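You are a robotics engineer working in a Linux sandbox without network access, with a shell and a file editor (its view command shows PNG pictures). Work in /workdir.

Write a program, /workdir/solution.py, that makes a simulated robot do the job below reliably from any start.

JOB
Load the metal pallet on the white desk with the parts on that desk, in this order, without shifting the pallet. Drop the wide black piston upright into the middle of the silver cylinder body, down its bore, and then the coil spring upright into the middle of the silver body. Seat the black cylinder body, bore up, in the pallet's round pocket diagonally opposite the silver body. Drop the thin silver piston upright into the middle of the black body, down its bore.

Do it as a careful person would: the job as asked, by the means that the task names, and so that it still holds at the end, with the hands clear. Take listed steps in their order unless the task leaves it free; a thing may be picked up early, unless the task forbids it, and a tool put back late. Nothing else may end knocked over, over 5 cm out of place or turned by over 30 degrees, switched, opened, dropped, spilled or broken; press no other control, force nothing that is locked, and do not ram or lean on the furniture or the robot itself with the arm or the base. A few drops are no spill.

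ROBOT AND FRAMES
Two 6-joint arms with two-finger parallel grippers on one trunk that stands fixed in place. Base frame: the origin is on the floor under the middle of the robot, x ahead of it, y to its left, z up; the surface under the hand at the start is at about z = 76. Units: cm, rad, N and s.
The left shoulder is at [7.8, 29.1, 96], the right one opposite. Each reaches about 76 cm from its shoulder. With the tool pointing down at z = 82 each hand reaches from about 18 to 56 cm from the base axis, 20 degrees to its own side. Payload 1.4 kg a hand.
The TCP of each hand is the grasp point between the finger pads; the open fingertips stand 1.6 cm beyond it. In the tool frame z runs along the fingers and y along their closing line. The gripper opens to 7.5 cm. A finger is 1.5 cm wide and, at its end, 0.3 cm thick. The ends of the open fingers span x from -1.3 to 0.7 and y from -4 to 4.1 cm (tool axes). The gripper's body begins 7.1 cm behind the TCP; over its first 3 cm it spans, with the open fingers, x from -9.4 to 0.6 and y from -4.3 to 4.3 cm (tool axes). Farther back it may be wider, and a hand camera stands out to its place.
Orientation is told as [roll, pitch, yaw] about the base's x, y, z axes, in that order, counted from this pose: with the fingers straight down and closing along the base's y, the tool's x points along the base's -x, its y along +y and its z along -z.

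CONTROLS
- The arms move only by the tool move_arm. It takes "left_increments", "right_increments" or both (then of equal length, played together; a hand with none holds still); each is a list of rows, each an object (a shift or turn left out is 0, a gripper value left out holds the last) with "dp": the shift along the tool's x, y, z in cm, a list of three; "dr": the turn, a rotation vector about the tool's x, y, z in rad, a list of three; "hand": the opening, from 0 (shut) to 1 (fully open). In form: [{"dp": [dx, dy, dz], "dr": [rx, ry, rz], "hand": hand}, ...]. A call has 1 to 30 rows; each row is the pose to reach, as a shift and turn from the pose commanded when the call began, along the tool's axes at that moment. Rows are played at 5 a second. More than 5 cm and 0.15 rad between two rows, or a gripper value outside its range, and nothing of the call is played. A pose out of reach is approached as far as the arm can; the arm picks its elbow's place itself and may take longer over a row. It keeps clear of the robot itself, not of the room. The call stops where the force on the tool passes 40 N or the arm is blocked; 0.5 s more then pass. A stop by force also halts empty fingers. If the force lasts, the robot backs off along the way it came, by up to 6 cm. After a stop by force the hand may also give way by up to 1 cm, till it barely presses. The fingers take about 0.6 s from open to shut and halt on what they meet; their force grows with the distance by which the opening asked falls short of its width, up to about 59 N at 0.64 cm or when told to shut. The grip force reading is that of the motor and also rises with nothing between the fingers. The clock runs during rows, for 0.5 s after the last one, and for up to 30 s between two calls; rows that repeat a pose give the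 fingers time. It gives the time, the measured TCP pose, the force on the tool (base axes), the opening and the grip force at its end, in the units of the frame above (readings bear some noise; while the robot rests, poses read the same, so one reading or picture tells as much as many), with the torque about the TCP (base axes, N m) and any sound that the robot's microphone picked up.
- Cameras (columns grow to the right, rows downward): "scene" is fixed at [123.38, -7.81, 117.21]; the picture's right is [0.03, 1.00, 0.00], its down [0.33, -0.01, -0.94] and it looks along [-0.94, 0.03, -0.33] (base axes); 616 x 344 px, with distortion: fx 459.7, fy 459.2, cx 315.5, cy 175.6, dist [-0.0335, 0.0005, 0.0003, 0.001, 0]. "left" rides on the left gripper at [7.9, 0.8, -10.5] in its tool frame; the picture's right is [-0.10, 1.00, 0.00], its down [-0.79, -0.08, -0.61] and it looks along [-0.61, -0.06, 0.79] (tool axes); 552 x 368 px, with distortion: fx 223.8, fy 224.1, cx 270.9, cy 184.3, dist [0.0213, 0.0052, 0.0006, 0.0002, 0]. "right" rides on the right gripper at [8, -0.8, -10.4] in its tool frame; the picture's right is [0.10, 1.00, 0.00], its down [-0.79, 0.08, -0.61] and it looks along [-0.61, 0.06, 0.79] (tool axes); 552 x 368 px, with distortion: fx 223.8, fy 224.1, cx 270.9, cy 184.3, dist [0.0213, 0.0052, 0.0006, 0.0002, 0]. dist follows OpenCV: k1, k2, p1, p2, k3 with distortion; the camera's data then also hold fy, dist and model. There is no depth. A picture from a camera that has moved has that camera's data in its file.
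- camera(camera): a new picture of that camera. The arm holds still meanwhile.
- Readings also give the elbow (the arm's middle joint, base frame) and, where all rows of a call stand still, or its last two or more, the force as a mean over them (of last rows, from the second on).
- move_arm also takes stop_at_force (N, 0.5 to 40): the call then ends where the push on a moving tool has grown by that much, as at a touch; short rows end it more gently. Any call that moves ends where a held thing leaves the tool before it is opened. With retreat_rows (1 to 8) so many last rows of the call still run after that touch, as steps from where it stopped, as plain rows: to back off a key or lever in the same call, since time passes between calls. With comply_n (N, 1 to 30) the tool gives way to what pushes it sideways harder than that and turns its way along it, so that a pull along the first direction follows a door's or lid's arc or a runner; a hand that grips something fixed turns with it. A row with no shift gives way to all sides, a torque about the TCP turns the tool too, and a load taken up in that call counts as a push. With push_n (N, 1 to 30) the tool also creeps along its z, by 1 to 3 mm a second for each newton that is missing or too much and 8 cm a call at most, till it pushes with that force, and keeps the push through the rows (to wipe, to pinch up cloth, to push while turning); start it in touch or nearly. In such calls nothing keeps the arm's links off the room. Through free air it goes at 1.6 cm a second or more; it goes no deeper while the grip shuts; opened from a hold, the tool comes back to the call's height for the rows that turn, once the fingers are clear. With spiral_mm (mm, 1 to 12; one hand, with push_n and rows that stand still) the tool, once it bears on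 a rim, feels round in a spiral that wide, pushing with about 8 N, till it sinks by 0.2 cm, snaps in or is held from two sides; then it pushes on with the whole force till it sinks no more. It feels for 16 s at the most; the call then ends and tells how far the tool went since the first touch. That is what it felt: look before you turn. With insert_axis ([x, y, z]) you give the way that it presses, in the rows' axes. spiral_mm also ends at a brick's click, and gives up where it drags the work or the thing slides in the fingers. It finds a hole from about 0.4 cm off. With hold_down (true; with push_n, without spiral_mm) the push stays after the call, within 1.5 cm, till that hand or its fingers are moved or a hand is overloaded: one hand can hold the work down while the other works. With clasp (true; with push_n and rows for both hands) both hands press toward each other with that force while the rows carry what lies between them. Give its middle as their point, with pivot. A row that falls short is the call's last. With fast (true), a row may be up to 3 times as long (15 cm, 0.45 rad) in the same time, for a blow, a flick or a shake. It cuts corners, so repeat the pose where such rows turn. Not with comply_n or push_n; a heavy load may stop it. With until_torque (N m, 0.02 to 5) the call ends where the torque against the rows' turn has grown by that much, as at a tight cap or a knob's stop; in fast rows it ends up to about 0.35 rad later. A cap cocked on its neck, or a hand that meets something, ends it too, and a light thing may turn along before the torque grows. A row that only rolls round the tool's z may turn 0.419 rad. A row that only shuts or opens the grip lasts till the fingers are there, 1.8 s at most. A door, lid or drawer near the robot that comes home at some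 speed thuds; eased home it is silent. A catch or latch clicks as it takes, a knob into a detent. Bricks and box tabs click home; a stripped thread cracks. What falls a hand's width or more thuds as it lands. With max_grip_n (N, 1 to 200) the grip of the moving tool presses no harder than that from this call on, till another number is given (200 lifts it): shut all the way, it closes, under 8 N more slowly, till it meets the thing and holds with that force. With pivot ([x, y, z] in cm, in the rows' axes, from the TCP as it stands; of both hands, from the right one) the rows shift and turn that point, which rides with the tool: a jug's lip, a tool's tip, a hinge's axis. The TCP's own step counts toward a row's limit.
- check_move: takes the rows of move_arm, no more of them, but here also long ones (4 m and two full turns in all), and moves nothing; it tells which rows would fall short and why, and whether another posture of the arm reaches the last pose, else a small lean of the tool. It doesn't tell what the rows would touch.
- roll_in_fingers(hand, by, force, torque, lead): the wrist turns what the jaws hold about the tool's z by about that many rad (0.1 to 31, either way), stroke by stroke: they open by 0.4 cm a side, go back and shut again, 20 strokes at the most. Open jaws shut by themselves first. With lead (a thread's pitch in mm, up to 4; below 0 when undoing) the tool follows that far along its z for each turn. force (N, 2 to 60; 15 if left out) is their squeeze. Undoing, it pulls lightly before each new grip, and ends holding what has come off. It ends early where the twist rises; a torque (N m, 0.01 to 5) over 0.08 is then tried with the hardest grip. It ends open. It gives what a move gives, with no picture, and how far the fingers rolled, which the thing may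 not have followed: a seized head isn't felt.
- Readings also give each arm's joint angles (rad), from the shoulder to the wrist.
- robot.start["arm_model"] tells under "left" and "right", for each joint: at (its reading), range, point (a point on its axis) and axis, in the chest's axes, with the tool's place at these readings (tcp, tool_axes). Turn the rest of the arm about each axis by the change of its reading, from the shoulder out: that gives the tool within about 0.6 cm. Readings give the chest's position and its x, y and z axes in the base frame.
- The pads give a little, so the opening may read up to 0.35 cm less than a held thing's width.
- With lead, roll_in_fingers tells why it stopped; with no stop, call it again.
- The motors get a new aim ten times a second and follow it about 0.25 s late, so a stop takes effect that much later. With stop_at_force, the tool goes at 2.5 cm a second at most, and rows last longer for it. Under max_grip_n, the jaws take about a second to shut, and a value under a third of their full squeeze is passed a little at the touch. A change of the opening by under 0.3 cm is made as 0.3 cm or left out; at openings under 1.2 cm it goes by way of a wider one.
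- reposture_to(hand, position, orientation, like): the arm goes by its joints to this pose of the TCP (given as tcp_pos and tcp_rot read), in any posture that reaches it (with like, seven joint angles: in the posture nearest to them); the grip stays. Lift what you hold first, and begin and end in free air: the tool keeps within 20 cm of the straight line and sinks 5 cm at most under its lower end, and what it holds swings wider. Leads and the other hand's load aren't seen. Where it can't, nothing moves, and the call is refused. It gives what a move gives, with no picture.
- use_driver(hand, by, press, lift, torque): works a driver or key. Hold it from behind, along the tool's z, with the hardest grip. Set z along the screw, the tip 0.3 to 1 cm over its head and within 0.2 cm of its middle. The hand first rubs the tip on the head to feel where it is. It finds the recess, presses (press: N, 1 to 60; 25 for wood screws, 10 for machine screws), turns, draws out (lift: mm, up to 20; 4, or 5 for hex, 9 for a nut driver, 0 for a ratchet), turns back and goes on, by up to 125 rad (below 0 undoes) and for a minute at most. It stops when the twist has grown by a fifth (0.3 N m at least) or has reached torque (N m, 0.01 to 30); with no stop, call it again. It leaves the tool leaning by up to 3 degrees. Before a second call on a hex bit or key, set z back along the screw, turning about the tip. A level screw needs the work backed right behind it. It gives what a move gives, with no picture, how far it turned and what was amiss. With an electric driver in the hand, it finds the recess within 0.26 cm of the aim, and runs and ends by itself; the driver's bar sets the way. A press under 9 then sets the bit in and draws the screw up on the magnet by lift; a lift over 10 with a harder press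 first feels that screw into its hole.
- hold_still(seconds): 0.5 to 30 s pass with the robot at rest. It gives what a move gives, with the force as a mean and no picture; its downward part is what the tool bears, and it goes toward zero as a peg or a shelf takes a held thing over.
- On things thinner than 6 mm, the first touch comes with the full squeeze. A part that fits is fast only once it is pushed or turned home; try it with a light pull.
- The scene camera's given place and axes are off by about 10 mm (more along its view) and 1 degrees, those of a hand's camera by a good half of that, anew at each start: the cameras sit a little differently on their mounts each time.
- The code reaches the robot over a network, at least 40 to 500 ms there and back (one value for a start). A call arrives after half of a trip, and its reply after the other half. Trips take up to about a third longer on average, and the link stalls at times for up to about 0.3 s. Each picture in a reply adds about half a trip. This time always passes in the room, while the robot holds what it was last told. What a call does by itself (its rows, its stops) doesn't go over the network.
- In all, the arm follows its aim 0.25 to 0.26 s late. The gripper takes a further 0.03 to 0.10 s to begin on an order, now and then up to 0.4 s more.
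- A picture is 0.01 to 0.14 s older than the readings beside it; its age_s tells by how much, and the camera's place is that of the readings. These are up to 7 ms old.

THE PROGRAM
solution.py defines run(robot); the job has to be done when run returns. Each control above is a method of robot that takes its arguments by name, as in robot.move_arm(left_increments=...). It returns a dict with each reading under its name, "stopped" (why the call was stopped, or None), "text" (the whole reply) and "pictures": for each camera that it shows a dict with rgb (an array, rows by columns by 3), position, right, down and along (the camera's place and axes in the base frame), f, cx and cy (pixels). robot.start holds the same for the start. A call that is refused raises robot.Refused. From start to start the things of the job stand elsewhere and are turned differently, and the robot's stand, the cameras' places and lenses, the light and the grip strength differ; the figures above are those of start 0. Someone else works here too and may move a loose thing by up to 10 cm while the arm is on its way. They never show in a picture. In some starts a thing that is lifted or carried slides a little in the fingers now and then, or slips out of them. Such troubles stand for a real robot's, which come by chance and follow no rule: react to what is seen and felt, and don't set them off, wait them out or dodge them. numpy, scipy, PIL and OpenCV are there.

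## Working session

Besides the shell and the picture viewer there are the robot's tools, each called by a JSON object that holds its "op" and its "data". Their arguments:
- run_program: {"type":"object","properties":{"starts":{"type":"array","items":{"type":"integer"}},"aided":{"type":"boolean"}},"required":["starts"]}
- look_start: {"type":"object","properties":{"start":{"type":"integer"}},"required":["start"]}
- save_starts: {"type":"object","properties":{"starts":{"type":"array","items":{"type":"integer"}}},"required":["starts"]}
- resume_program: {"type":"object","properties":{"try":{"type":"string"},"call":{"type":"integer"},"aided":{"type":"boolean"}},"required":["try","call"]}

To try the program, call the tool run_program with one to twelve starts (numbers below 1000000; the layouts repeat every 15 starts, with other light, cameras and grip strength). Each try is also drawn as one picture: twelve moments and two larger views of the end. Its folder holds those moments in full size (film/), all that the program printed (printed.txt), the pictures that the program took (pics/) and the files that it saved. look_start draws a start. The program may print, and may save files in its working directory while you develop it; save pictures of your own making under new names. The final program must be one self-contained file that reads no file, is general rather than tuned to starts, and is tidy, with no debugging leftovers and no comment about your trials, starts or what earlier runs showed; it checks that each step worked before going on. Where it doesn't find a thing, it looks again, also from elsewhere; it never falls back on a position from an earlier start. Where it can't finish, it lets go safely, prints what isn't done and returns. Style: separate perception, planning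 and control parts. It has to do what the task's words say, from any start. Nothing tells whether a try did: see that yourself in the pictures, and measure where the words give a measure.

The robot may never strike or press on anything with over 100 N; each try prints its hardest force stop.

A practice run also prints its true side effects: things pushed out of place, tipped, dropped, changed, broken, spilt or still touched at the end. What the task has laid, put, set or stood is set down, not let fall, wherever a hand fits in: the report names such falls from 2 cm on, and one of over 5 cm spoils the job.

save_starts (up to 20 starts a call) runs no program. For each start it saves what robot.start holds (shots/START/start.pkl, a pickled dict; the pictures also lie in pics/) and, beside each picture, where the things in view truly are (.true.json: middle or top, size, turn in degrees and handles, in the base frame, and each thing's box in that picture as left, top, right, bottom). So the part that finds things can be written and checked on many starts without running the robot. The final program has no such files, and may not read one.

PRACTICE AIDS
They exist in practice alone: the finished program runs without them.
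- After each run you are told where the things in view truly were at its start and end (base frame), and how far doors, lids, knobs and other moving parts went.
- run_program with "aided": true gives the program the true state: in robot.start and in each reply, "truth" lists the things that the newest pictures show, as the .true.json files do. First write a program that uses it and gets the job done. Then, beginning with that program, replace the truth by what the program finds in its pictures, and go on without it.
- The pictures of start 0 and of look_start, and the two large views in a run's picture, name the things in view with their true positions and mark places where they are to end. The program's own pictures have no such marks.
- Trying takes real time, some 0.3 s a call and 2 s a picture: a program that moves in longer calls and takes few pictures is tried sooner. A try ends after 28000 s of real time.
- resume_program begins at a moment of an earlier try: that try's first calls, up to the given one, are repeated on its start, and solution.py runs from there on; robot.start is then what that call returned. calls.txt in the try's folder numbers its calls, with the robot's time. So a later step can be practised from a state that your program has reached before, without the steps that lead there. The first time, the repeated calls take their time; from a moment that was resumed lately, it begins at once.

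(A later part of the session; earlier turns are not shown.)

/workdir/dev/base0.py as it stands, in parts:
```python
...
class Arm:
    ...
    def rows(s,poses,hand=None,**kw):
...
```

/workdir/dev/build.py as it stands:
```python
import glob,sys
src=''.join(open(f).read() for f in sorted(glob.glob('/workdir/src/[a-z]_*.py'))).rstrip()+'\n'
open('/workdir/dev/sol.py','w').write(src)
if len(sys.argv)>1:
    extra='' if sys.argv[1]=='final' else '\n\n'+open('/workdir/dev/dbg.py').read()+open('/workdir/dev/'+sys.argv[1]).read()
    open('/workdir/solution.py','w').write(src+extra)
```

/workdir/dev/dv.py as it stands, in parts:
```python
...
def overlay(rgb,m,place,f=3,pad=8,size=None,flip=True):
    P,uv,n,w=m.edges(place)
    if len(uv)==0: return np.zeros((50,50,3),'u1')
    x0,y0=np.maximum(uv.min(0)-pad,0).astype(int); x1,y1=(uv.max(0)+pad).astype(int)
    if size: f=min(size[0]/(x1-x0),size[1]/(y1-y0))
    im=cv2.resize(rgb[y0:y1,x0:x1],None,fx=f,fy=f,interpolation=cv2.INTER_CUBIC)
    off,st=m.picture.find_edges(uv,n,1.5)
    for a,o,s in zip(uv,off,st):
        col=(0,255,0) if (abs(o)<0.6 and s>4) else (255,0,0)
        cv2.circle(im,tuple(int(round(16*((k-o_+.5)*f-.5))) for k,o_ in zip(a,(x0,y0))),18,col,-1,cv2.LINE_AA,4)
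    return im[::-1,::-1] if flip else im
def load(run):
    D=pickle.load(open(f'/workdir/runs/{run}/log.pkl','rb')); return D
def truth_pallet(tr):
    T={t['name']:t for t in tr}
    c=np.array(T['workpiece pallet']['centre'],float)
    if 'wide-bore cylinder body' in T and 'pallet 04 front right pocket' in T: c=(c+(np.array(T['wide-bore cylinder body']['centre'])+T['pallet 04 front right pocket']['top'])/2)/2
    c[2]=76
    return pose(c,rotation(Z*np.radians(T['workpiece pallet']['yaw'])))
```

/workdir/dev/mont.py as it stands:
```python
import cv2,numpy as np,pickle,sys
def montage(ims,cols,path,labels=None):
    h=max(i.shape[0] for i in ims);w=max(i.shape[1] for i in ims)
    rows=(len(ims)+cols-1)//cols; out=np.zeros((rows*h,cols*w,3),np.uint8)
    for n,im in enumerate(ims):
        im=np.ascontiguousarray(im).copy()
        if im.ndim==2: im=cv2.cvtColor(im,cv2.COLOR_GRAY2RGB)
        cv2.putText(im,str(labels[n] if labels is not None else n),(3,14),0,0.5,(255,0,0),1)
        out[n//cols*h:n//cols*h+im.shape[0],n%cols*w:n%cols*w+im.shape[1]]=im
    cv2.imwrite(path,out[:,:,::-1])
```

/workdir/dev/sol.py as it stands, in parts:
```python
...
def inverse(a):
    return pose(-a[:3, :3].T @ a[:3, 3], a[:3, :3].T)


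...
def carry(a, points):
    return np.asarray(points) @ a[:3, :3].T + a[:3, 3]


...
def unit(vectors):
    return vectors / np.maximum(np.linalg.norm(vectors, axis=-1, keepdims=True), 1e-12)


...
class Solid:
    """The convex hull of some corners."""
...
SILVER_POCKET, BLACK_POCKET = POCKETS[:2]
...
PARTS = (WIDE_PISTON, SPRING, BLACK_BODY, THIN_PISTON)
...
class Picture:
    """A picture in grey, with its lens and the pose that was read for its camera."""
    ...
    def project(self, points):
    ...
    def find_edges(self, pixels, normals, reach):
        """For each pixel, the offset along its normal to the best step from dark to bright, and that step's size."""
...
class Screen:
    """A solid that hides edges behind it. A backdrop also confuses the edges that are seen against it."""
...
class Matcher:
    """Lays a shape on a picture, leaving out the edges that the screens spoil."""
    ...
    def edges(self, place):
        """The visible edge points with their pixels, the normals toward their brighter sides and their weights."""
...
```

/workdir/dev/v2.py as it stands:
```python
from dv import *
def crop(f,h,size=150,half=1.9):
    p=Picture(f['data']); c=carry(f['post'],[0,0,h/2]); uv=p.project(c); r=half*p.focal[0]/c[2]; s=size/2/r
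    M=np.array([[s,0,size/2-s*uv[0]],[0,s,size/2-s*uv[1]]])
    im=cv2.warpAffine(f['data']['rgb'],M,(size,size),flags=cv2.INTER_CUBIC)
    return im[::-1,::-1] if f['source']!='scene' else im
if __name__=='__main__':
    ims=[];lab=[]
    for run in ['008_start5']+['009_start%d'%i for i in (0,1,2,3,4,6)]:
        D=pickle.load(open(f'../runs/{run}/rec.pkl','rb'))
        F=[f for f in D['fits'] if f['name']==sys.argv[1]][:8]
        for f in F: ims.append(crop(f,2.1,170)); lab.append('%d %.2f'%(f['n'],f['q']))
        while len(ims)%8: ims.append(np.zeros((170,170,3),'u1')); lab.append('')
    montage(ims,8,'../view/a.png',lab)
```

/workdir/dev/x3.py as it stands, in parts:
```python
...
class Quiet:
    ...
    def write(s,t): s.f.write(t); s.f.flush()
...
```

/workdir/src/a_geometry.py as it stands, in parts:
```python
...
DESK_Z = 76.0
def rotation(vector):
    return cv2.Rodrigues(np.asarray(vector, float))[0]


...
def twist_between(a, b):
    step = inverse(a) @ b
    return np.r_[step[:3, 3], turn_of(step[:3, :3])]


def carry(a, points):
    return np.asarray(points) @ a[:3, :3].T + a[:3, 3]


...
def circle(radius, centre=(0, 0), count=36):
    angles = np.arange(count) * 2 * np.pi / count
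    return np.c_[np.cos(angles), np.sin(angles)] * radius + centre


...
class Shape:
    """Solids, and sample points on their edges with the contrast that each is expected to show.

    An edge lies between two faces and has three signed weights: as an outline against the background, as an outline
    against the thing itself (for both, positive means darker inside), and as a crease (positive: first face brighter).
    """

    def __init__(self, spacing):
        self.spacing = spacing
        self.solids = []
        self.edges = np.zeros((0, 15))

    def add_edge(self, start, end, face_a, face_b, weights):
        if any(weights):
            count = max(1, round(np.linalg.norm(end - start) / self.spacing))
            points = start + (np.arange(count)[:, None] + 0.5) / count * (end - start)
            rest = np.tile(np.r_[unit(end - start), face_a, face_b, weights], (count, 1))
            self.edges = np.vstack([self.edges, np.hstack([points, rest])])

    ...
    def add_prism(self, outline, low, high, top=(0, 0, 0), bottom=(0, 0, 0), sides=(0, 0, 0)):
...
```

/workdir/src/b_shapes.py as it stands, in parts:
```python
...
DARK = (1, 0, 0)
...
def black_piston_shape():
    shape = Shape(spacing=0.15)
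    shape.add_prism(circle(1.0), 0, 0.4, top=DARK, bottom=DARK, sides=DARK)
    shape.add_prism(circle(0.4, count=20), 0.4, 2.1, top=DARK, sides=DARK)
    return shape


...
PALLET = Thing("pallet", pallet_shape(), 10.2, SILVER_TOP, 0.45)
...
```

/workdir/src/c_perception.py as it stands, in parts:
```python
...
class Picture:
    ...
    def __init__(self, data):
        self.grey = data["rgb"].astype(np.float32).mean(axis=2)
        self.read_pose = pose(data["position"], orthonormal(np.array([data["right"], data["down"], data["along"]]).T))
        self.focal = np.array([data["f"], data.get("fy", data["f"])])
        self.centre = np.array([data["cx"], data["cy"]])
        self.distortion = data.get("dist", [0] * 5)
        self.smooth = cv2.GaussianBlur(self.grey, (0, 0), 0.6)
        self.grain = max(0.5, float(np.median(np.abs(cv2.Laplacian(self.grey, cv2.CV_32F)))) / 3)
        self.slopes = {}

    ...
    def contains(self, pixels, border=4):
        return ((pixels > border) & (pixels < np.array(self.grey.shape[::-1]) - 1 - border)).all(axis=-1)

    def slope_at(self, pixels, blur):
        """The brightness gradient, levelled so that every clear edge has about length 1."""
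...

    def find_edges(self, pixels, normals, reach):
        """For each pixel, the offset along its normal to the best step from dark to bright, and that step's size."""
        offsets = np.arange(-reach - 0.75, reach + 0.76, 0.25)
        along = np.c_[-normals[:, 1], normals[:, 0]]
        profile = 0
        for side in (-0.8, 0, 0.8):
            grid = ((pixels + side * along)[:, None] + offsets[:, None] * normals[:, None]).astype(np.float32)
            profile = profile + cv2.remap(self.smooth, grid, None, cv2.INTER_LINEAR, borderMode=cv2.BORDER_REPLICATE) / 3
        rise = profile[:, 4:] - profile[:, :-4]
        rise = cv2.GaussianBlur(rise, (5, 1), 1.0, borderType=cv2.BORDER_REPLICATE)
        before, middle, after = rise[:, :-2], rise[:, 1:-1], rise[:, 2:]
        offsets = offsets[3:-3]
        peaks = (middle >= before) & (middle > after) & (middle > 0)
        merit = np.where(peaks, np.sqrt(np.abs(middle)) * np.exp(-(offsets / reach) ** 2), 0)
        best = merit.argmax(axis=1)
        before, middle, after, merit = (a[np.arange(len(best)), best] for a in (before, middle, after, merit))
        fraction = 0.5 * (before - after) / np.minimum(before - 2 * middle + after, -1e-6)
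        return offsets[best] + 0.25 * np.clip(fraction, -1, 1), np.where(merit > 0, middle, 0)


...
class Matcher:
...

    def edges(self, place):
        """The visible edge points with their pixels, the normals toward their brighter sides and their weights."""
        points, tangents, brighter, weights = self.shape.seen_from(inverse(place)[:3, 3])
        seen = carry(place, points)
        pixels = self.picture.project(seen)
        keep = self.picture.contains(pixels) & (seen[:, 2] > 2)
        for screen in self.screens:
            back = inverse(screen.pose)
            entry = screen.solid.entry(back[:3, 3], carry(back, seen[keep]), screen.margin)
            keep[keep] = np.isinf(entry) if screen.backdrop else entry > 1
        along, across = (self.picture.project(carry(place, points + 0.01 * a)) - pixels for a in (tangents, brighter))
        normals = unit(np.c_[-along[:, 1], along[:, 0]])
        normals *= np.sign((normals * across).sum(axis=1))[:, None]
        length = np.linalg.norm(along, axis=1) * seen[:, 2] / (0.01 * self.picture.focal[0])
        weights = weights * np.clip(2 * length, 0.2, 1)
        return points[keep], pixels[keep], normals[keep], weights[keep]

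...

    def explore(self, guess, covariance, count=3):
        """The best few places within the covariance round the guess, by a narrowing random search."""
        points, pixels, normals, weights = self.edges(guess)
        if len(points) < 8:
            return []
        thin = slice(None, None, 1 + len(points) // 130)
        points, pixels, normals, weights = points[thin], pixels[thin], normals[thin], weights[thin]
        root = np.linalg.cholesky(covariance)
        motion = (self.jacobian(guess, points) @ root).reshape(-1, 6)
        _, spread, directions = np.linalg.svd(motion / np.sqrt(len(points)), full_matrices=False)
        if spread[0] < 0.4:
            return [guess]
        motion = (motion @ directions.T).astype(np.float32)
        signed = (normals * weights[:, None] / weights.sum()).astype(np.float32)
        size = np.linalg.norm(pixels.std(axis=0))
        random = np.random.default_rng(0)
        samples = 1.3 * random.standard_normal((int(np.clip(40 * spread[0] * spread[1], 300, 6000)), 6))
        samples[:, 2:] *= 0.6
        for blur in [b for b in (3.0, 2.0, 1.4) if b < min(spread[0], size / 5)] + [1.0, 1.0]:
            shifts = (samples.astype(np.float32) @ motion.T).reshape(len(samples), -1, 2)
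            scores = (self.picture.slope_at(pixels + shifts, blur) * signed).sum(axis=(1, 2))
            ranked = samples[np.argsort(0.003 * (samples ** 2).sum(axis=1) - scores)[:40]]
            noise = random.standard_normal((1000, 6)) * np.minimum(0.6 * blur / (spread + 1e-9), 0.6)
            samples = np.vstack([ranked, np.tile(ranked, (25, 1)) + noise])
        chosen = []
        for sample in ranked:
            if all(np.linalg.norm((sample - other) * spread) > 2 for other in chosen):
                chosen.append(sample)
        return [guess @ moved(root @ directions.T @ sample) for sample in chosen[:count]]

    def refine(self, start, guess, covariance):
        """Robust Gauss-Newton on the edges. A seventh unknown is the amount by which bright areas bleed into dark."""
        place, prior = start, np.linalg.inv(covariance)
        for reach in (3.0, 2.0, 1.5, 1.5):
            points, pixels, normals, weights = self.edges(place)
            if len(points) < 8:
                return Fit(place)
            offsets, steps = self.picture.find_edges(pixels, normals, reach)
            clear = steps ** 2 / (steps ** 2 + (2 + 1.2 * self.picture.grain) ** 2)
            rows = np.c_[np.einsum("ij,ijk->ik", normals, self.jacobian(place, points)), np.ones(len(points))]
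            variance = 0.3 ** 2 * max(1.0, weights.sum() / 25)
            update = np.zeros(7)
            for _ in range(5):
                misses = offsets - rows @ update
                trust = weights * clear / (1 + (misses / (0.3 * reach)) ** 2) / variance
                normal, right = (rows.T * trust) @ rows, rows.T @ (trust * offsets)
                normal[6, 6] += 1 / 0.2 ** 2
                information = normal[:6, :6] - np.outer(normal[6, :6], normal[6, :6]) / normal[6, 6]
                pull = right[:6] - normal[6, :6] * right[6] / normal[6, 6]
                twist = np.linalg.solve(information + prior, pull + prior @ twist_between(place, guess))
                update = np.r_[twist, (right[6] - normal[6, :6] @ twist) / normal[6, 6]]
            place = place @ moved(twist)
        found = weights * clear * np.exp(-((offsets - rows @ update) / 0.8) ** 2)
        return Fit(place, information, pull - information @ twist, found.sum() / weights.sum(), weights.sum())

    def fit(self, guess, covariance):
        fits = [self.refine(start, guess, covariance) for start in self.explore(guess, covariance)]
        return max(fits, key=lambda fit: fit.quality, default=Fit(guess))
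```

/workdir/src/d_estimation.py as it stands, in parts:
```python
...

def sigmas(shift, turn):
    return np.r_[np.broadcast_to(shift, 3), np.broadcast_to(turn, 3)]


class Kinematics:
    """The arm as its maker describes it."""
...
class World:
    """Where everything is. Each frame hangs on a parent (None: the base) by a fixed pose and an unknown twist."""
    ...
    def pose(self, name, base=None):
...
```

View /workdir/view/a.png

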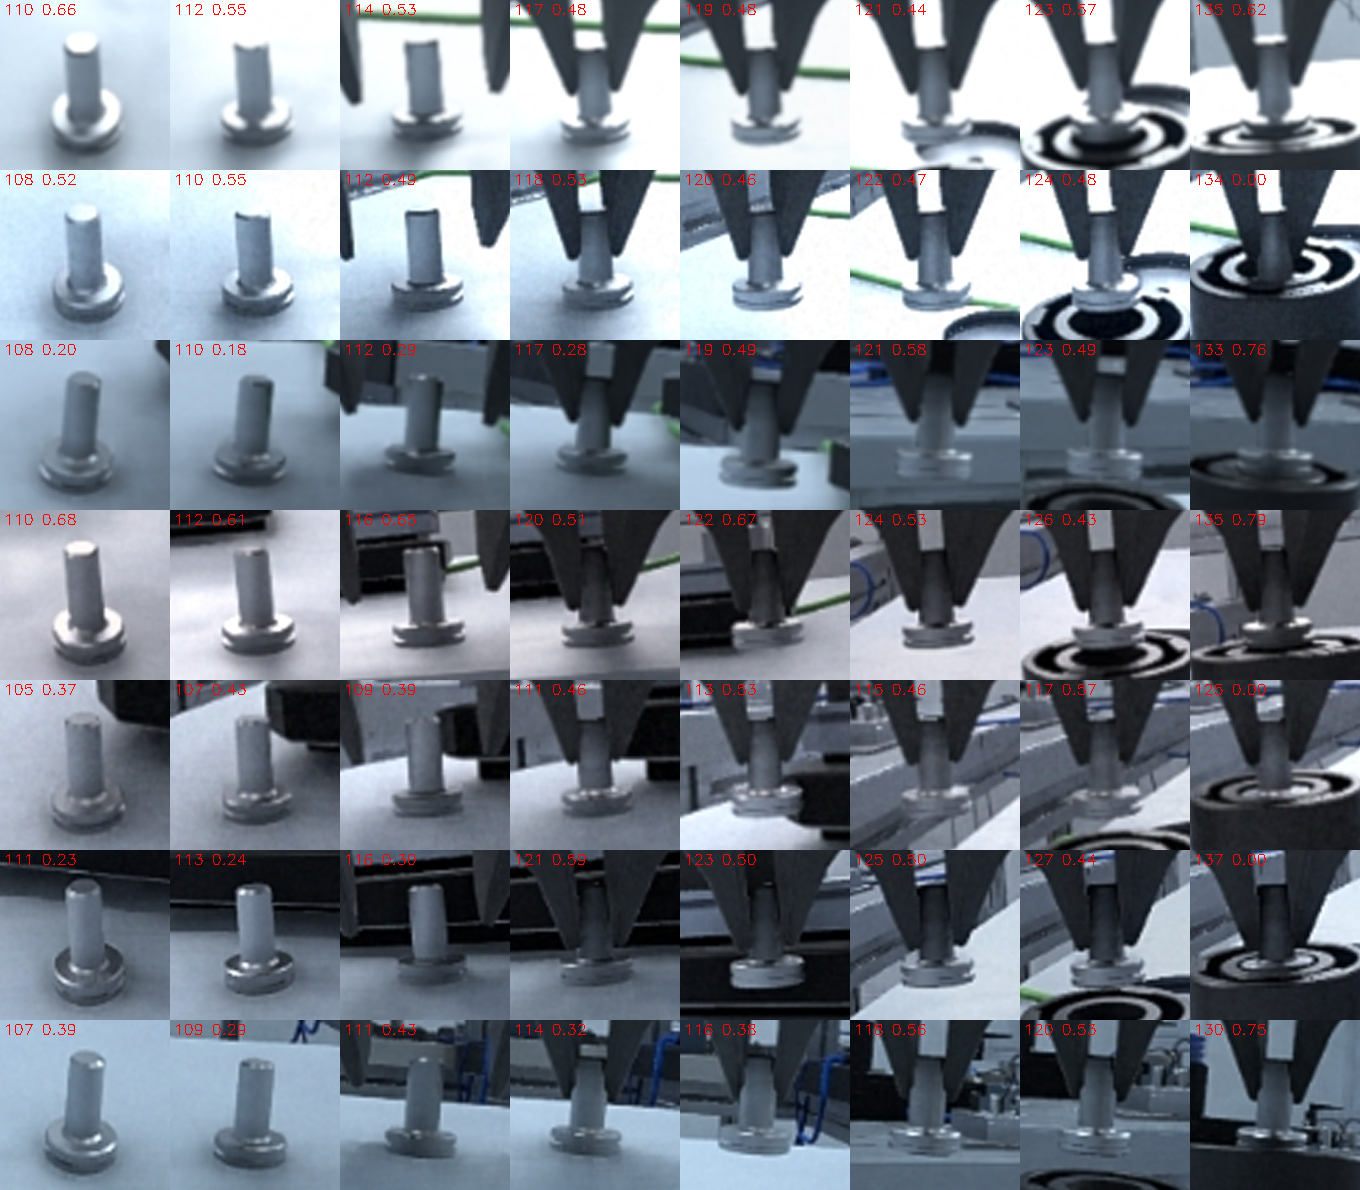

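```bash
cd /workdir/dev; cat > v3.py <<'EOF'
from dv import *
def crop(data,place,pt,size=150,half=1.9,gamma=1):
    p=Picture(data); c=carry(place,pt); uv=p.project(c); r=half*p.focal[0]/c[2]; s=size/2/r
    M=np.array([[s,0,size/2-s*uv[0]],[0,s,size/2-s*uv[1]]])
    im=cv2.warpAffine(data['rgb'],M,(size,size),flags=cv2.INTER_CUBIC)
    return (255*(im[::-1,::-1]/255)**gamma).astype('u1')
if __name__=='__main__':
    ims=[];lab=[]
    for run in ['008_start5']+['009_start%d'%i for i in (0,1,2,3,4,6)]:
        D=pickle.load(open(f'../runs/{run}/rec.pkl','rb'))
        rel=[n+1 for n,(name,kw,r) in enumerate(D['rec']) if name=='move_arm' and any('hand' in rows[0] and 0.2<rows[0]['hand']<0.7 and len(rows)==3 for k,rows in kw.items() if 'incr' in k)]
        for k,n in enumerate(rel):
            F=[f for f in D['fits'] if f['name']=='pallet' and f['n']>n][:2]
            for f in F: ims.append(crop(f['data'],f['post'],[*(SILVER_POCKET if k<2 else BLACK_POCKET),5.8],170,2.4,0.7)); lab.append('%d'%(f['n']))
        while len(ims)%8: ims.append(np.zeros((170,170,3),'u1')); lab.append('')
    montage(ims,8,'../view/a.png',lab)
EOF
python v3.py; python - <<'EOF'
import pickle
D=pickle.load(open('/workdir/runs/009_start6/rec.pkl','rb')); last=None
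for n,(name,kw,r) in enumerate(D['rec']):
    for t in r.get('truth',[]):
        if t['name']=='coil spring' and t['centre']!=last: last=t['centre']; print(n+1,name,r.get('t'),t, r.get('right_tcp_pos'))
EOF
```

```text
1 move_arm 1.7 {'name': 'coil spring', 'centre': [49.5, -8.9, 76.7], 'size': [1.5, 1.5, 1.4], 'yaw': 132.0, 'tilt': 0, 'foot_top_z': [76.0, 77.4]} [37.24, -26.74, 100.01]
17 move_arm 42.8 {'name': 'coil spring', 'centre': [59.0, -10.2, 76.7], 'size': [1.5, 1.5, 1.4], 'yaw': 129.0, 'tilt': 0, 'foot_top_z': [76.0, 77.4]} [47.22, -12.16, 80.19]
```

View /workdir/view/a.png

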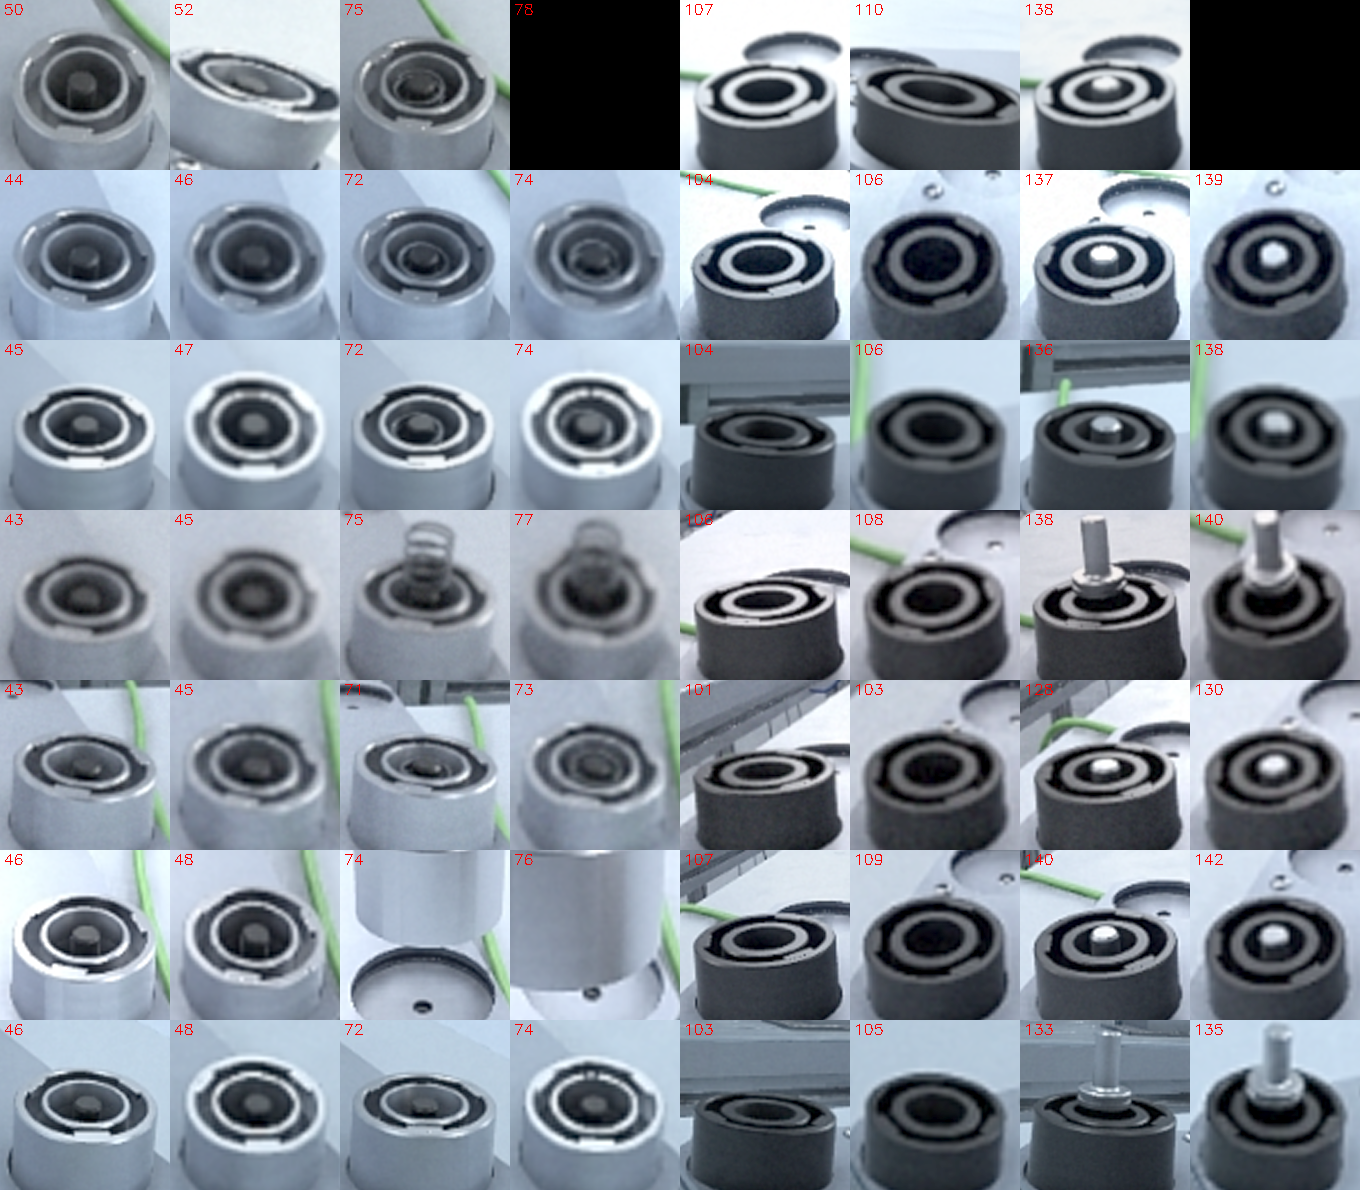

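```bash
cd /workdir/dev; cat > v4.py <<'EOF'
from v2 import *
ims=[];lab=[]
for run in ['008_start5']+['009_start%d'%i for i in (0,1,2,3,4)]:
    D=pickle.load(open(f'../runs/{run}/rec.pkl','rb'))
    F=[f for f in D['fits'] if f['name']=='coil spring'][:7]
    for f in F: ims.append(crop(f,1.4,180,1.5)); lab.append('%d %.2f'%(f['n'],f['q']))
montage(ims,7,'../view/a.png',lab)
EOF
python v4.py
```

```text
(no output)
```

View /workdir/view/a.png

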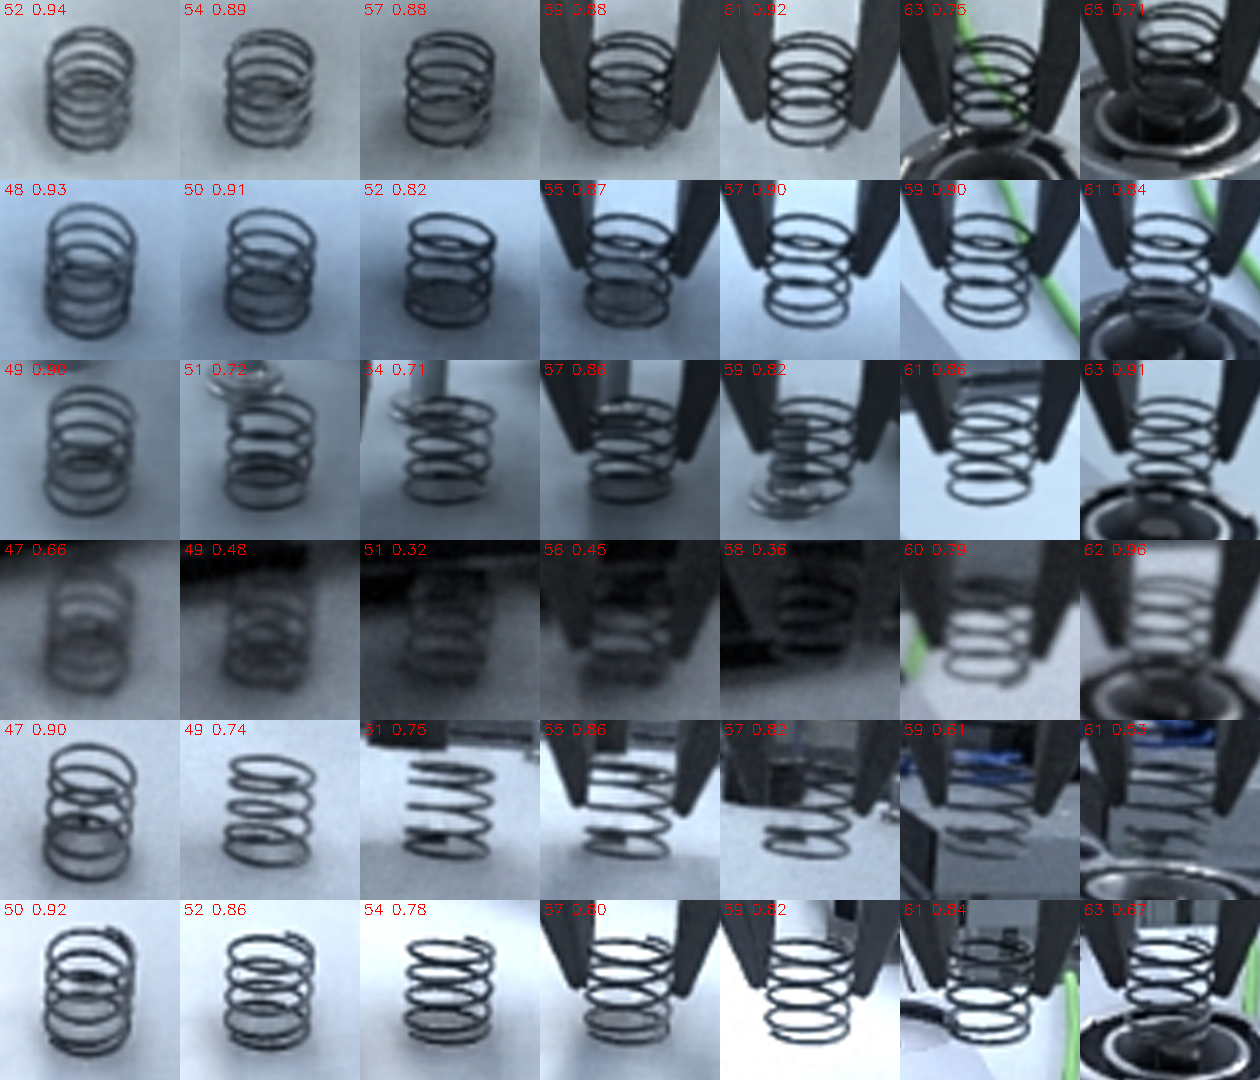

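```bash
cd /workdir/dev; cat > an8.py <<'EOF'
from dv import *
from collections import defaultdict
TH={t.name:t for t in PARTS}
G=defaultdict(list)
for run in ['008_start5']+['009_start%d'%i for i in (0,1,2,3,4,6)]:
    D=pickle.load(open(f'../runs/{run}/rec.pkl','rb'))
    for name,t in TH.items():
        for f in [f for f in D['fits'] if f['name']==name and not f['held']][:2]:
            if f['q']<0.18: continue
            m=Matcher(Picture(f['data']),t.shape,[Screen(Solid(a),*b) for a,*b in f['scr']])
            P,uv,n,w=m.edges(f['post']); seen=carry(f['post'],P)
            c=m.picture.project(carry(f['post'],np.c_[0*P[:,:2],P[:,2]])); out=np.sign(((uv-c)*n).sum(1)); n=n*out[:,None]
            a,sa=m.picture.find_edges(uv,n,2); b,sb=m.picture.find_edges(uv,-n,2)
            eye=inverse(f['post'])[:3,3]; near=(unit(P[:,:2])@unit(eye[:2]))
            sc=seen[:,2]/m.picture.focal[0]*10
            for p,a_,sa_,b_,sb_,s,nr in zip(P,a,sa,b,sb,sc,near):
                zs=[0,0.4,2.1,1.4,2.2]; z=round(p[2],2); z=z if z in zs else 'side'
                G[name,round(np.hypot(*p[:2]),1),str(z),'near' if nr>.6 else 'far' if nr<-.6 else 'lat'].append((a_*s,sa_,-b_*s,sb_))
for k in sorted(G):
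    v=np.array(G[k]); d=v[:,1]>np.maximum(v[:,3],4); b=v[:,3]>np.maximum(v[:,1],4)
    print(k,len(v),'dark-in %.2f off %.2f'%(d.mean(),np.median(v[d,0]) if d.any() else 0),' bright-in %.2f off %.2f'%(b.mean(),np.median(v[b,2]) if b.any() else 0))
EOF
python an8.py; python - <<'EOF'
import json
for t in json.load(open('/workdir/shots/0/pics/000_scene.true.json')) if 0 else []: print(t)
EOF
ls /workdir/shots/0 /workdir/shots/0/pics; python -c "
import pickle
D=pickle.load(open('/workdir/runs/009_start6/rec.pkl','rb'))
for t in D['start']['truth']: print(t)"
```

```text
('black cylinder body', np.float64(0.8), '2.2', 'far') 98 dark-in 0.96 off -0.08  bright-in 0.04 off 0.75
('black cylinder body', np.float64(0.8), '2.2', 'lat') 140 dark-in 0.94 off 0.23  bright-in 0.06 off 0.94
('black cylinder body', np.float64(0.8), '2.2', 'near') 98 dark-in 0.99 off 0.28  bright-in 0.01 off 0.99
('black cylinder body', np.float64(1.2), '2.2', 'far') 98 dark-in 0.28 off -1.02  bright-in 0.72 off -0.10
('black cylinder body', np.float64(1.2), '2.2', 'lat') 140 dark-in 0.02 off 0.86  bright-in 0.98 off -0.10
('black cylinder body', np.float64(1.2), '2.2', 'near') 98 dark-in 0.24 off -0.84  bright-in 0.74 off 0.11
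('black cylinder body', np.float64(1.7), '2.2', 'far') 198 dark-in 0.83 off 0.60  bright-in 0.04 off -1.20
('black cylinder body', np.float64(1.7), '2.2', 'lat') 276 dark-in 0.82 off 0.15  bright-in 0.03 off 0.84
('black cylinder body', np.float64(1.7), '2.2', 'near') 198 dark-in 0.60 off -0.13  bright-in 0.30 off 0.33
('black cylinder body', np.float64(2.0), '0.0', 'lat') 106 dark-in 1.00 off -0.14  bright-in 0.00 off 0.00
('black cylinder body', np.float64(2.0), '0.0', 'near') 180 dark-in 1.00 off -0.07  bright-in 0.00 off 0.00
('black cylinder body', np.float64(2.0), '2.2', 'far') 198 dark-in 0.96 off -0.11  bright-in 0.01 off -0.96
('black cylinder body', np.float64(2.0), '2.2', 'lat') 261 dark-in 0.80 off -0.00  bright-in 0.16 off -0.49
('black cylinder body', np.float64(2.0), '2.2', 'near') 198 dark-in 0.02 off -1.05  bright-in 0.98 off -0.42
('black cylinder body', np.float64(2.0), 'side', 'lat') 252 dark-in 1.00 off -0.08  bright-in 0.00 off 0.00
('coil spring', np.float64(0.7), '0.0', 'lat') 83 dark-in 1.00 off -0.13  bright-in 0.00 off 0.00
('coil spring', np.float64(0.7), '0.0', 'near') 126 dark-in 1.00 off -0.11  bright-in 0.00 off 0.00
('coil spring', np.float64(0.7), '1.4', 'far') 126 dark-in 0.79 off -0.14  bright-in 0.17 off -0.36
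('coil spring', np.float64(0.7), '1.4', 'lat') 97 dark-in 0.92 off -0.21  bright-in 0.02 off -0.15
('coil spring', np.float64(0.7), 'side', 'lat') 18 dark-in 1.00 off -0.35  bright-in 0.00 off 0.00
('coil spring', np.float64(0.8), 'side', 'lat') 198 dark-in 0.99 off -0.22  bright-in 0.00 off 0.00
('thin silver piston', np.float64(0.4), '1.4', 'lat') 28 dark-in 0.86 off -0.08  bright-in 0.11 off -0.43
('thin silver piston', np.float64(0.4), '2.1', 'far') 80 dark-in 0.36 off -0.58  bright-in 0.38 off -0.51
('thin silver piston', np.float64(0.4), '2.1', 'lat') 116 dark-in 0.31 off -0.56  bright-in 0.45 off -0.51
('thin silver piston', np.float64(0.4), '2.1', 'near') 80 dark-in 0.16 off -0.35  bright-in 0.84 off 0.02
('thin silver piston', np.float64(0.4), 'side', 'lat') 280 dark-in 0.84 off -0.14  bright-in 0.14 off -0.45
('thin silver piston', np.float64(0.8), '0.0', 'lat') 86 dark-in 0.90 off -0.02  bright-in 0.08 off -0.68
('thin silver piston', np.float64(0.8), '0.0', 'near') 153 dark-in 0.99 off 0.04  bright-in 0.01 off -0.83
('thin silver piston', np.float64(0.8), '0.4', 'far') 69 dark-in 0.61 off 0.03  bright-in 0.29 off -0.01
('thin silver piston', np.float64(0.8), '0.4', 'lat') 187 dark-in 0.44 off -0.14  bright-in 0.49 off -0.42
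('thin silver piston', np.float64(0.8), '0.4', 'near') 153 dark-in 0.10 off -0.79  bright-in 0.85 off -0.03
('thin silver piston', np.float64(0.8), 'side', 'lat') 84 dark-in 0.64 off -0.17  bright-in 0.24 off -0.80
('wide black piston', np.float64(0.4), '1.4', 'lat') 28 dark-in 1.00 off -0.25  bright-in 0.00 off 0.00
('wide black piston', np.float64(0.4), '2.1', 'far') 83 dark-in 0.95 off -0.60  bright-in 0.02 off 1.25
('wide black piston', np.float64(0.4), '2.1', 'lat') 58 dark-in 0.98 off -0.75  bright-in 0.00 off 0.00
('wide black piston', np.float64(0.4), 'side', 'lat') 189 dark-in 1.00 off -0.25  bright-in 0.00 off 0.00
('wide black piston', np.float64(1.0), '0.0', 'lat') 92 dark-in 1.00 off -0.36  bright-in 0.00 off 0.00
('wide black piston', np.float64(1.0), '0.0', 'near') 147 dark-in 1.00 off -0.32  bright-in 0.00 off 0.00
('wide black piston', np.float64(1.0), '0.4', 'far') 81 dark-in 1.00 off -0.23  bright-in 0.00 off 0.00
('wide black piston', np.float64(1.0), '0.4', 'lat') 118 dark-in 1.00 off -0.33  bright-in 0.00 off 0.00
('wide black piston', np.float64(1.0), 'side', 'lat') 84 dark-in 1.00 off -0.28  bright-in 0.00 off 0.00
/workdir/shots/0:
pics
start.pkl

/workdir/shots/0/pics:
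000_left.json
000_left.png
000_left.true.json
000_right.json
000_right.png
000_right.true.json
000_scene.json
000_scene.png
000_scene.true.json
{'name': 'wide piston', 'centre': [47.7, -11.9, 77.0], 'size': [2.0, 2.0, 2.1], 'yaw': 0.0, 'tilt': 0, 'foot_top_z': [76.0, 78.1]}
{'name': 'wide-bore cylinder body', 'centre': [67.6, -23.4, 80.7], 'size': [4.0, 4.0, 2.5], 'yaw': 135.0, 'tilt': 0, 'foot_top_z': [79.4, 81.9]}
{'name': 'coil spring', 'centre': [49.5, -8.9, 76.7], 'size': [1.5, 1.5, 1.4], 'yaw': 132.0, 'tilt': 0, 'foot_top_z': [76.0, 77.4]}
{'name': 'narrow-bore cylinder body', 'centre': [62.9, -5.4, 77.1], 'size': [4.0, 4.0, 2.2], 'yaw': -28.0, 'tilt': 0, 'foot_top_z': [76.0, 78.2]}
{'name': 'pallet 04 front right pocket', 'top': [71.1, -10.6, 79.4], 'size': [4.1, 4.1], 'yaw': 135.0}
{'name': 'thin piston', 'centre': [58.8, 3.7, 77.0], 'size': [1.6, 1.6, 2.1], 'yaw': 60.0, 'tilt': 0, 'foot_top_z': [76.0, 78.1]}
{'name': 'laptop', 'centre': [41.2, -42.3, 77.2], 'size': [39.0, 26.8, 2.4], 'yaw': -139.0, 'tilt': 0, 'foot_top_z': [76.0, 78.4]}
{'name': 'network plug', 'centre': [55.0, -27.3, 77.4], 'size': [3.3, 1.2, 1.4], 'yaw': -139.0, 'tilt': 0, 'foot_top_z': [76.7, 78.1]}
{'name': 'enter key', 'centre': [37.1, -49.8, 78.5], 'handles': [[37.1, -49.8, 78.6]], 'moves': 'slides', 'axis': [0.0, 0.0, -1.0], 'now': -0.0, 'shut_open': [0.0, 0.2]}
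{'name': 'laptop lid', 'centre': [52.9, -55.8, 91.0], 'handles': [[56.2, -59.6, 103.2]], 'moves': 'turns', 'axis': [0.75, 0.66, 0.0], 'pivot': [49.6, -52.0, 78.9], 'now': 112.0, 'shut_open': [0.0, 130.0]}
{'name': 'workpiece pallet', 'centre': [69.4, -17.0, 78.0], 'size': [12.2, 17.6, 4.1], 'yaw': 135.0, 'tilt': 0, 'foot_top_z': [76.0, 80.1]}
```

```bash
cd /workdir; cp -r src dev/src_v1; python - <<'EOF'
import re
def sub(path,old,new,count=1):
    s=open(path).read(); assert old in s,(path,old); open(path,'w').write(s.replace(old,new,count))
sub('src/a_geometry.py','''    against the thing itself (for both, positive means darker inside), and as a crease (positive: first face brighter).
    """

    def __init__(self, spacing):
        self.spacing = spacing
''','''    against the thing itself (for both, positive means darker inside), and as a crease (positive: first face brighter).
    On a shiny thing the opposite contrast counts too, by the share given as its shine.
    """

    def __init__(self, spacing, shine=0.0):
        self.spacing, self.shine = spacing, shine
''')
sub('src/b_shapes.py','''    shape.add_prism(circle(1.0), 0, 0.4, top=DARK, bottom=DARK, sides=DARK)
    shape.add_prism(circle(0.4, count=20), 0.4, 2.1, top=DARK, sides=DARK)''','''    shape.add_prism(circle(0.99), 0, 0.4, top=DARK, bottom=DARK, sides=DARK)
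    shape.add_prism(circle(0.395, count=20), 0.4, 2.04, top=DARK, sides=DARK)''')
sub('src/b_shapes.py','''    shape = Shape(spacing=0.15)
    shape.add_prism(circle(0.8), 0, 0.4, top=(-1, 0, 1), bottom=(0.3, 0, 0), sides=(0.3, 0, 0))
    shape.add_prism(circle(0.4, count=20), 0.4, 2.1, top=(-1, 0, 1), sides=(0.3, 1, 0))''','''    shape = Shape(spacing=0.15, shine=0.7)
    shape.add_prism(circle(0.8), 0, 0.4, top=(0.6, 0, 0.4), bottom=DARK, sides=(0.6, 0, 0))
    shape.add_prism(circle(0.39, count=20), 0.4, 2.04, top=(0.6, 0, 0.4), sides=(1, 0.4, 0))''')
sub('src/c_perception.py','''    def find_edges(self, pixels, normals, reach):''','''    def find_edges(self, pixels, normals, reach, shine=0.0):''')
sub('src/c_perception.py','''borderType=cv2.BORDER_REPLICATE)
        before''','''borderType=cv2.BORDER_REPLICATE)
        rise = np.maximum(rise, -shine * rise) if shine else rise
        before''')
sub('src/c_perception.py','''self.picture.find_edges(pixels, normals, reach)''','''self.picture.find_edges(pixels, normals, reach, self.shape.shine)''')
sub('src/c_perception.py','''    def explore(self''','''    def scores(self, pixels, normals, weights, blur):
        """How well each set of pixels lies on edges."""
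        signed = (normals * weights[:, None] / weights.sum()).astype(np.float32)
        rise = (self.picture.slope_at(pixels, blur) * signed).sum(axis=2)
        return (np.maximum(rise, -self.shape.shine * rise) if self.shape.shine else rise).sum(axis=1)

    def scan(self, base, points, attitudes, blur, count=6):
        """The best few distinct places of the shape, out of all the points and attitudes in the base frame."""
        middles = carry(base, points + 0.8 * Z)
        keep = self.picture.contains(self.picture.project(middles)) & (middles[:, 2] > 6)
        points = points[keep][self.in_sight(middles[keep], backdrops=False)]
        tiles = (points // 14 @ [1, 100, 0]).astype(int)
        bare, found = Matcher(self.picture, self.shape), []
        for tile in np.unique(tiles):
            spots = points[tiles == tile]
            centre = spots.mean(axis=0)
            shifts = ((spots - centre) @ base[:3, :3].T).astype(np.float32)
            for axes in attitudes:
                place = base @ pose(centre, axes)
                edge, _, normals, weights = bare.edges(place, cropped=False)
                thin = slice(None, None, 1 + len(edge) // 90)
                pixels = self.picture.project(carry(place, edge[thin]).astype(np.float32) + shifts[:, None])
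                scores = self.scores(pixels, normals[thin], weights[thin], blur)
                found += [(scores[i], pose(spots[i], axes)) for i in np.argsort(-scores)[:25]]
        chosen = []
        for _, place in sorted(found, key=lambda item: -item[0])[:400]:
            if all(np.abs(twist_between(place, other) * sigmas(1, 4)).max() > 1.2 for other in chosen):
                chosen.append(place)
        return [base @ place for place in chosen[:count]]

    def explore(self''')
sub('src/c_perception.py','''        signed = (normals * weights[:, None] / weights.sum()).astype(np.float32)
        size''','''        size''')
sub('src/c_perception.py','''(self.picture.slope_at(pixels + shifts, blur) * signed).sum(axis=(1, 2))''','''self.scores(pixels + shifts, normals, weights, blur)''')
sub('src/c_perception.py','''    def edges(self, place):''','''    def in_sight(self, points, backdrops=True):
        clear = np.ones(len(points), bool)
        for screen in self.screens:
            back = inverse(screen.pose)
            entry = screen.solid.entry(back[:3, 3], carry(back, points[clear]), screen.margin)
            clear[clear] = np.isinf(entry) if screen.backdrop and backdrops else entry > 1
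        return clear

    def edges(self, place, cropped=True):''')
sub('src/c_perception.py','''        keep = self.picture.contains(pixels) & (seen[:, 2] > 2)
        for screen in self.screens:
            back = inverse(screen.pose)
            entry = screen.solid.entry(back[:3, 3], carry(back, seen[keep]), screen.margin)
            keep[keep] = np.isinf(entry) if screen.backdrop else entry > 1
''','''        keep = self.picture.contains(pixels) & (seen[:, 2] > 2) & self.in_sight(seen) if cropped else slice(None)
''')
sub('src/c_perception.py','''        self.focal = np.array([data["f"], data.get("fy", data["f"])])
        self.centre = np.array([data["cx"], data["cy"]])
        self.distortion = data.get("dist", [0] * 5)''','''        self.focal = np.array([data["f"], data.get("fy", data["f"])], np.float32)
        self.centre = np.array([data["cx"], data["cy"]], np.float32)
        self.distortion = [float(term) for term in data.get("dist", [0] * 5)]''')
s=open('src/d_estimation.py').read()
blk='''def sigmas(shift, turn):
    return np.r_[np.broadcast_to(shift, 3), np.broadcast_to(turn, 3)]


'''
open('src/d_estimation.py','w').write(s.replace(blk,''))
sub('src/a_geometry.py','def carry(a',blk+'def carry(a')
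EOF
cd dev; python build.py; sed -i 's/find_edges(uv,n,1.5)/find_edges(uv,n,1.5,m.shape.shine)/' dv.py
cat > t6.py <<'EOF'
from dv import *
import json
def grid(step,lo=(28,-45),hi=(90,45)):
    x,y=np.meshgrid(np.arange(lo[0],hi[0],step),np.arange(lo[1],hi[1],step)); return np.c_[x.ravel(),y.ravel(),np.full(x.size,DESK_Z)]
if __name__=='__main__':
  for i in range(int(sys.argv[1]),int(sys.argv[2])):
    st=pickle.load(open(f'../shots/{i}/start.pkl','rb')); tr=json.load(open(f'../shots/{i}/pics/000_scene.true.json')); tr=tr if isinstance(tr,list) else tr['things']
    W=World(st); pic=Picture(st['pictures']['scene']); cam=W.pose(('scene','camera')); t=time.time()
    m=Matcher(pic,PALLET.shape); C=m.scan(inverse(cam),grid(0.7),[rotation(a*Z) for a in np.arange(36)*np.pi/18],3.0); t1=time.time()-t
    cov=np.diag(sigmas([.7,.7,1.0],[.02,.02,.1])**2); F=[m.fit(c,cov) for c in C]
    T=truth_pallet(tr)
    print(i,'%.1f %.1f'%(t1,time.time()-t),' | '.join('%.2f %s'%(f.quality,(twist_between(T,cam@f.pose)*sigmas(1,57))[[0,1,5]].round(0)) for f in F),flush=True)
EOF
(python t6.py 0 8 & python t6.py 8 15; wait)
```

```text
0 4.4 5.2 0.73 [-0. -1.  0.] | 0.56 [ -0.  -1. 179.] | 0.72 [-0. -1.  0.] | 0.73 [-0. -1. -0.] | 0.73 [-0. -1. -0.] | 0.17 [-13.  45.  -6.]
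8 5.0 5.8 0.51 [ -1.   0. 179.] | 0.74 [-1.  0. -0.] | 0.54 [-1. -2. -0.] | 0.35 [  2.  -1. -89.] | 0.41 [  -1.   -3. -179.] | 0.33 [  2.   1. -90.]
1 4.8 5.6 0.77 [0. 1. 0.] | 0.59 [   0.    1. -179.] | 0.26 [  4.  -1. -89.] | 0.77 [0. 1. 0.] | 0.77 [0. 1. 0.] | 0.58 [   0.    1. -179.]
9 5.1 5.9 0.58 [  -1.   -1. -178.] | 0.71 [-1. -1.  1.] | 0.58 [  -1.   -1. -178.] | 0.71 [-1. -1.  1.] | 0.29 [ -7.  27. 176.] | 0.58 [  -1.   -1. -178.]
2 5.2 5.8 0.77 [ 0. -0. -1.] | 0.51 [  0.  -0. 178.] | 0.77 [ 1. -0. -1.] | 0.77 [ 0. -0. -0.] | 0.77 [ 0. -0. -1.] | 0.76 [ 1. -0. -1.]
10 5.6 6.2 0.70 [ 1.  2. -0.] | 0.62 [  1.   2. 179.] | 0.62 [  1.   3. 179.] | 0.62 [  1.   3. 179.] | 0.70 [ 1.  2. -0.] | 0.61 [  1.   2. 179.]
3 5.4 6.2 0.63 [ -1.  -0. 179.] | 0.76 [-1. -0. -0.] | 0.22 [ -2.  -3. -91.] | 0.20 [-4. 16. 27.] | 0.29 [ -3.  -2. -90.] | 0.63 [ -1.  -0. 179.]
11 4.5 5.4 0.72 [-0.  0. -0.] | 0.56 [ -0.   0. 179.] | 0.72 [-0.  0. -0.] | 0.22 [  3.  -2. -90.] | 0.56 [ -0.   0. 179.] | 0.21 [   4.    1. -151.]
12 3.6 4.3 0.75 [-1.  1.  1.] | 0.54 [  -1.    1. -178.] | 0.75 [-1.  1.  1.] | 0.75 [-1.  1.  1.] | 0.21 [ 2.  2. 87.] | 0.75 [-1.  1.  1.]
4 4.8 5.5 0.75 [-2. -1. -0.] | 0.57 [ -2.  -1. 179.] | 0.74 [-2. -0. -0.] | 0.57 [ -2.  -1. 179.] | 0.75 [-2. -1. -0.] | 0.57 [ -2.  -0. 179.]
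13 3.2 3.7 0.64 [-0.  1.  0.] | 0.51 [  -0.    1. -179.] | 0.22 [-6. 37. -4.] | 0.25 [-3.  3. 87.] | 0.55 [ 0. -1.  1.] | 0.23 [  2.  -1. 156.]
5 3.7 4.3 0.76 [1. 0. 1.] | 0.57 [   1.    0. -178.] | 0.76 [1. 0. 1.] | 0.57 [   1.    0. -178.] | 0.29 [  5.  -2. -88.] | 0.15 [11. -9. 84.]
14 4.4 5.1 0.66 [ 1. -1.  0.] | 0.54 [   1.   -1. -179.] | 0.66 [ 1. -1.  0.] | 0.42 [ -0.  -0. -10.] | 0.65 [ 1. -1.  0.] | 0.40 [ -0.  -0. -11.]
6 3.6 4.4 0.74 [ 1.  1. -1.] | 0.53 [  1.   0. 178.] | 0.74 [ 1.  0. -1.] | 0.25 [  4.  -3. -90.] | 0.16 [  6.  46. -60.] | 0.53 [  1.   0. 178.]
7 3.7 4.3 0.76 [-0. -1. -0.] | 0.56 [ -0.  -1. 179.] | 0.76 [-0. -0. -0.] | 0.57 [ -0.  -0. 179.] | 0.76 [-0. -1. -0.] | 0.26 [-3. -5. 90.]
```

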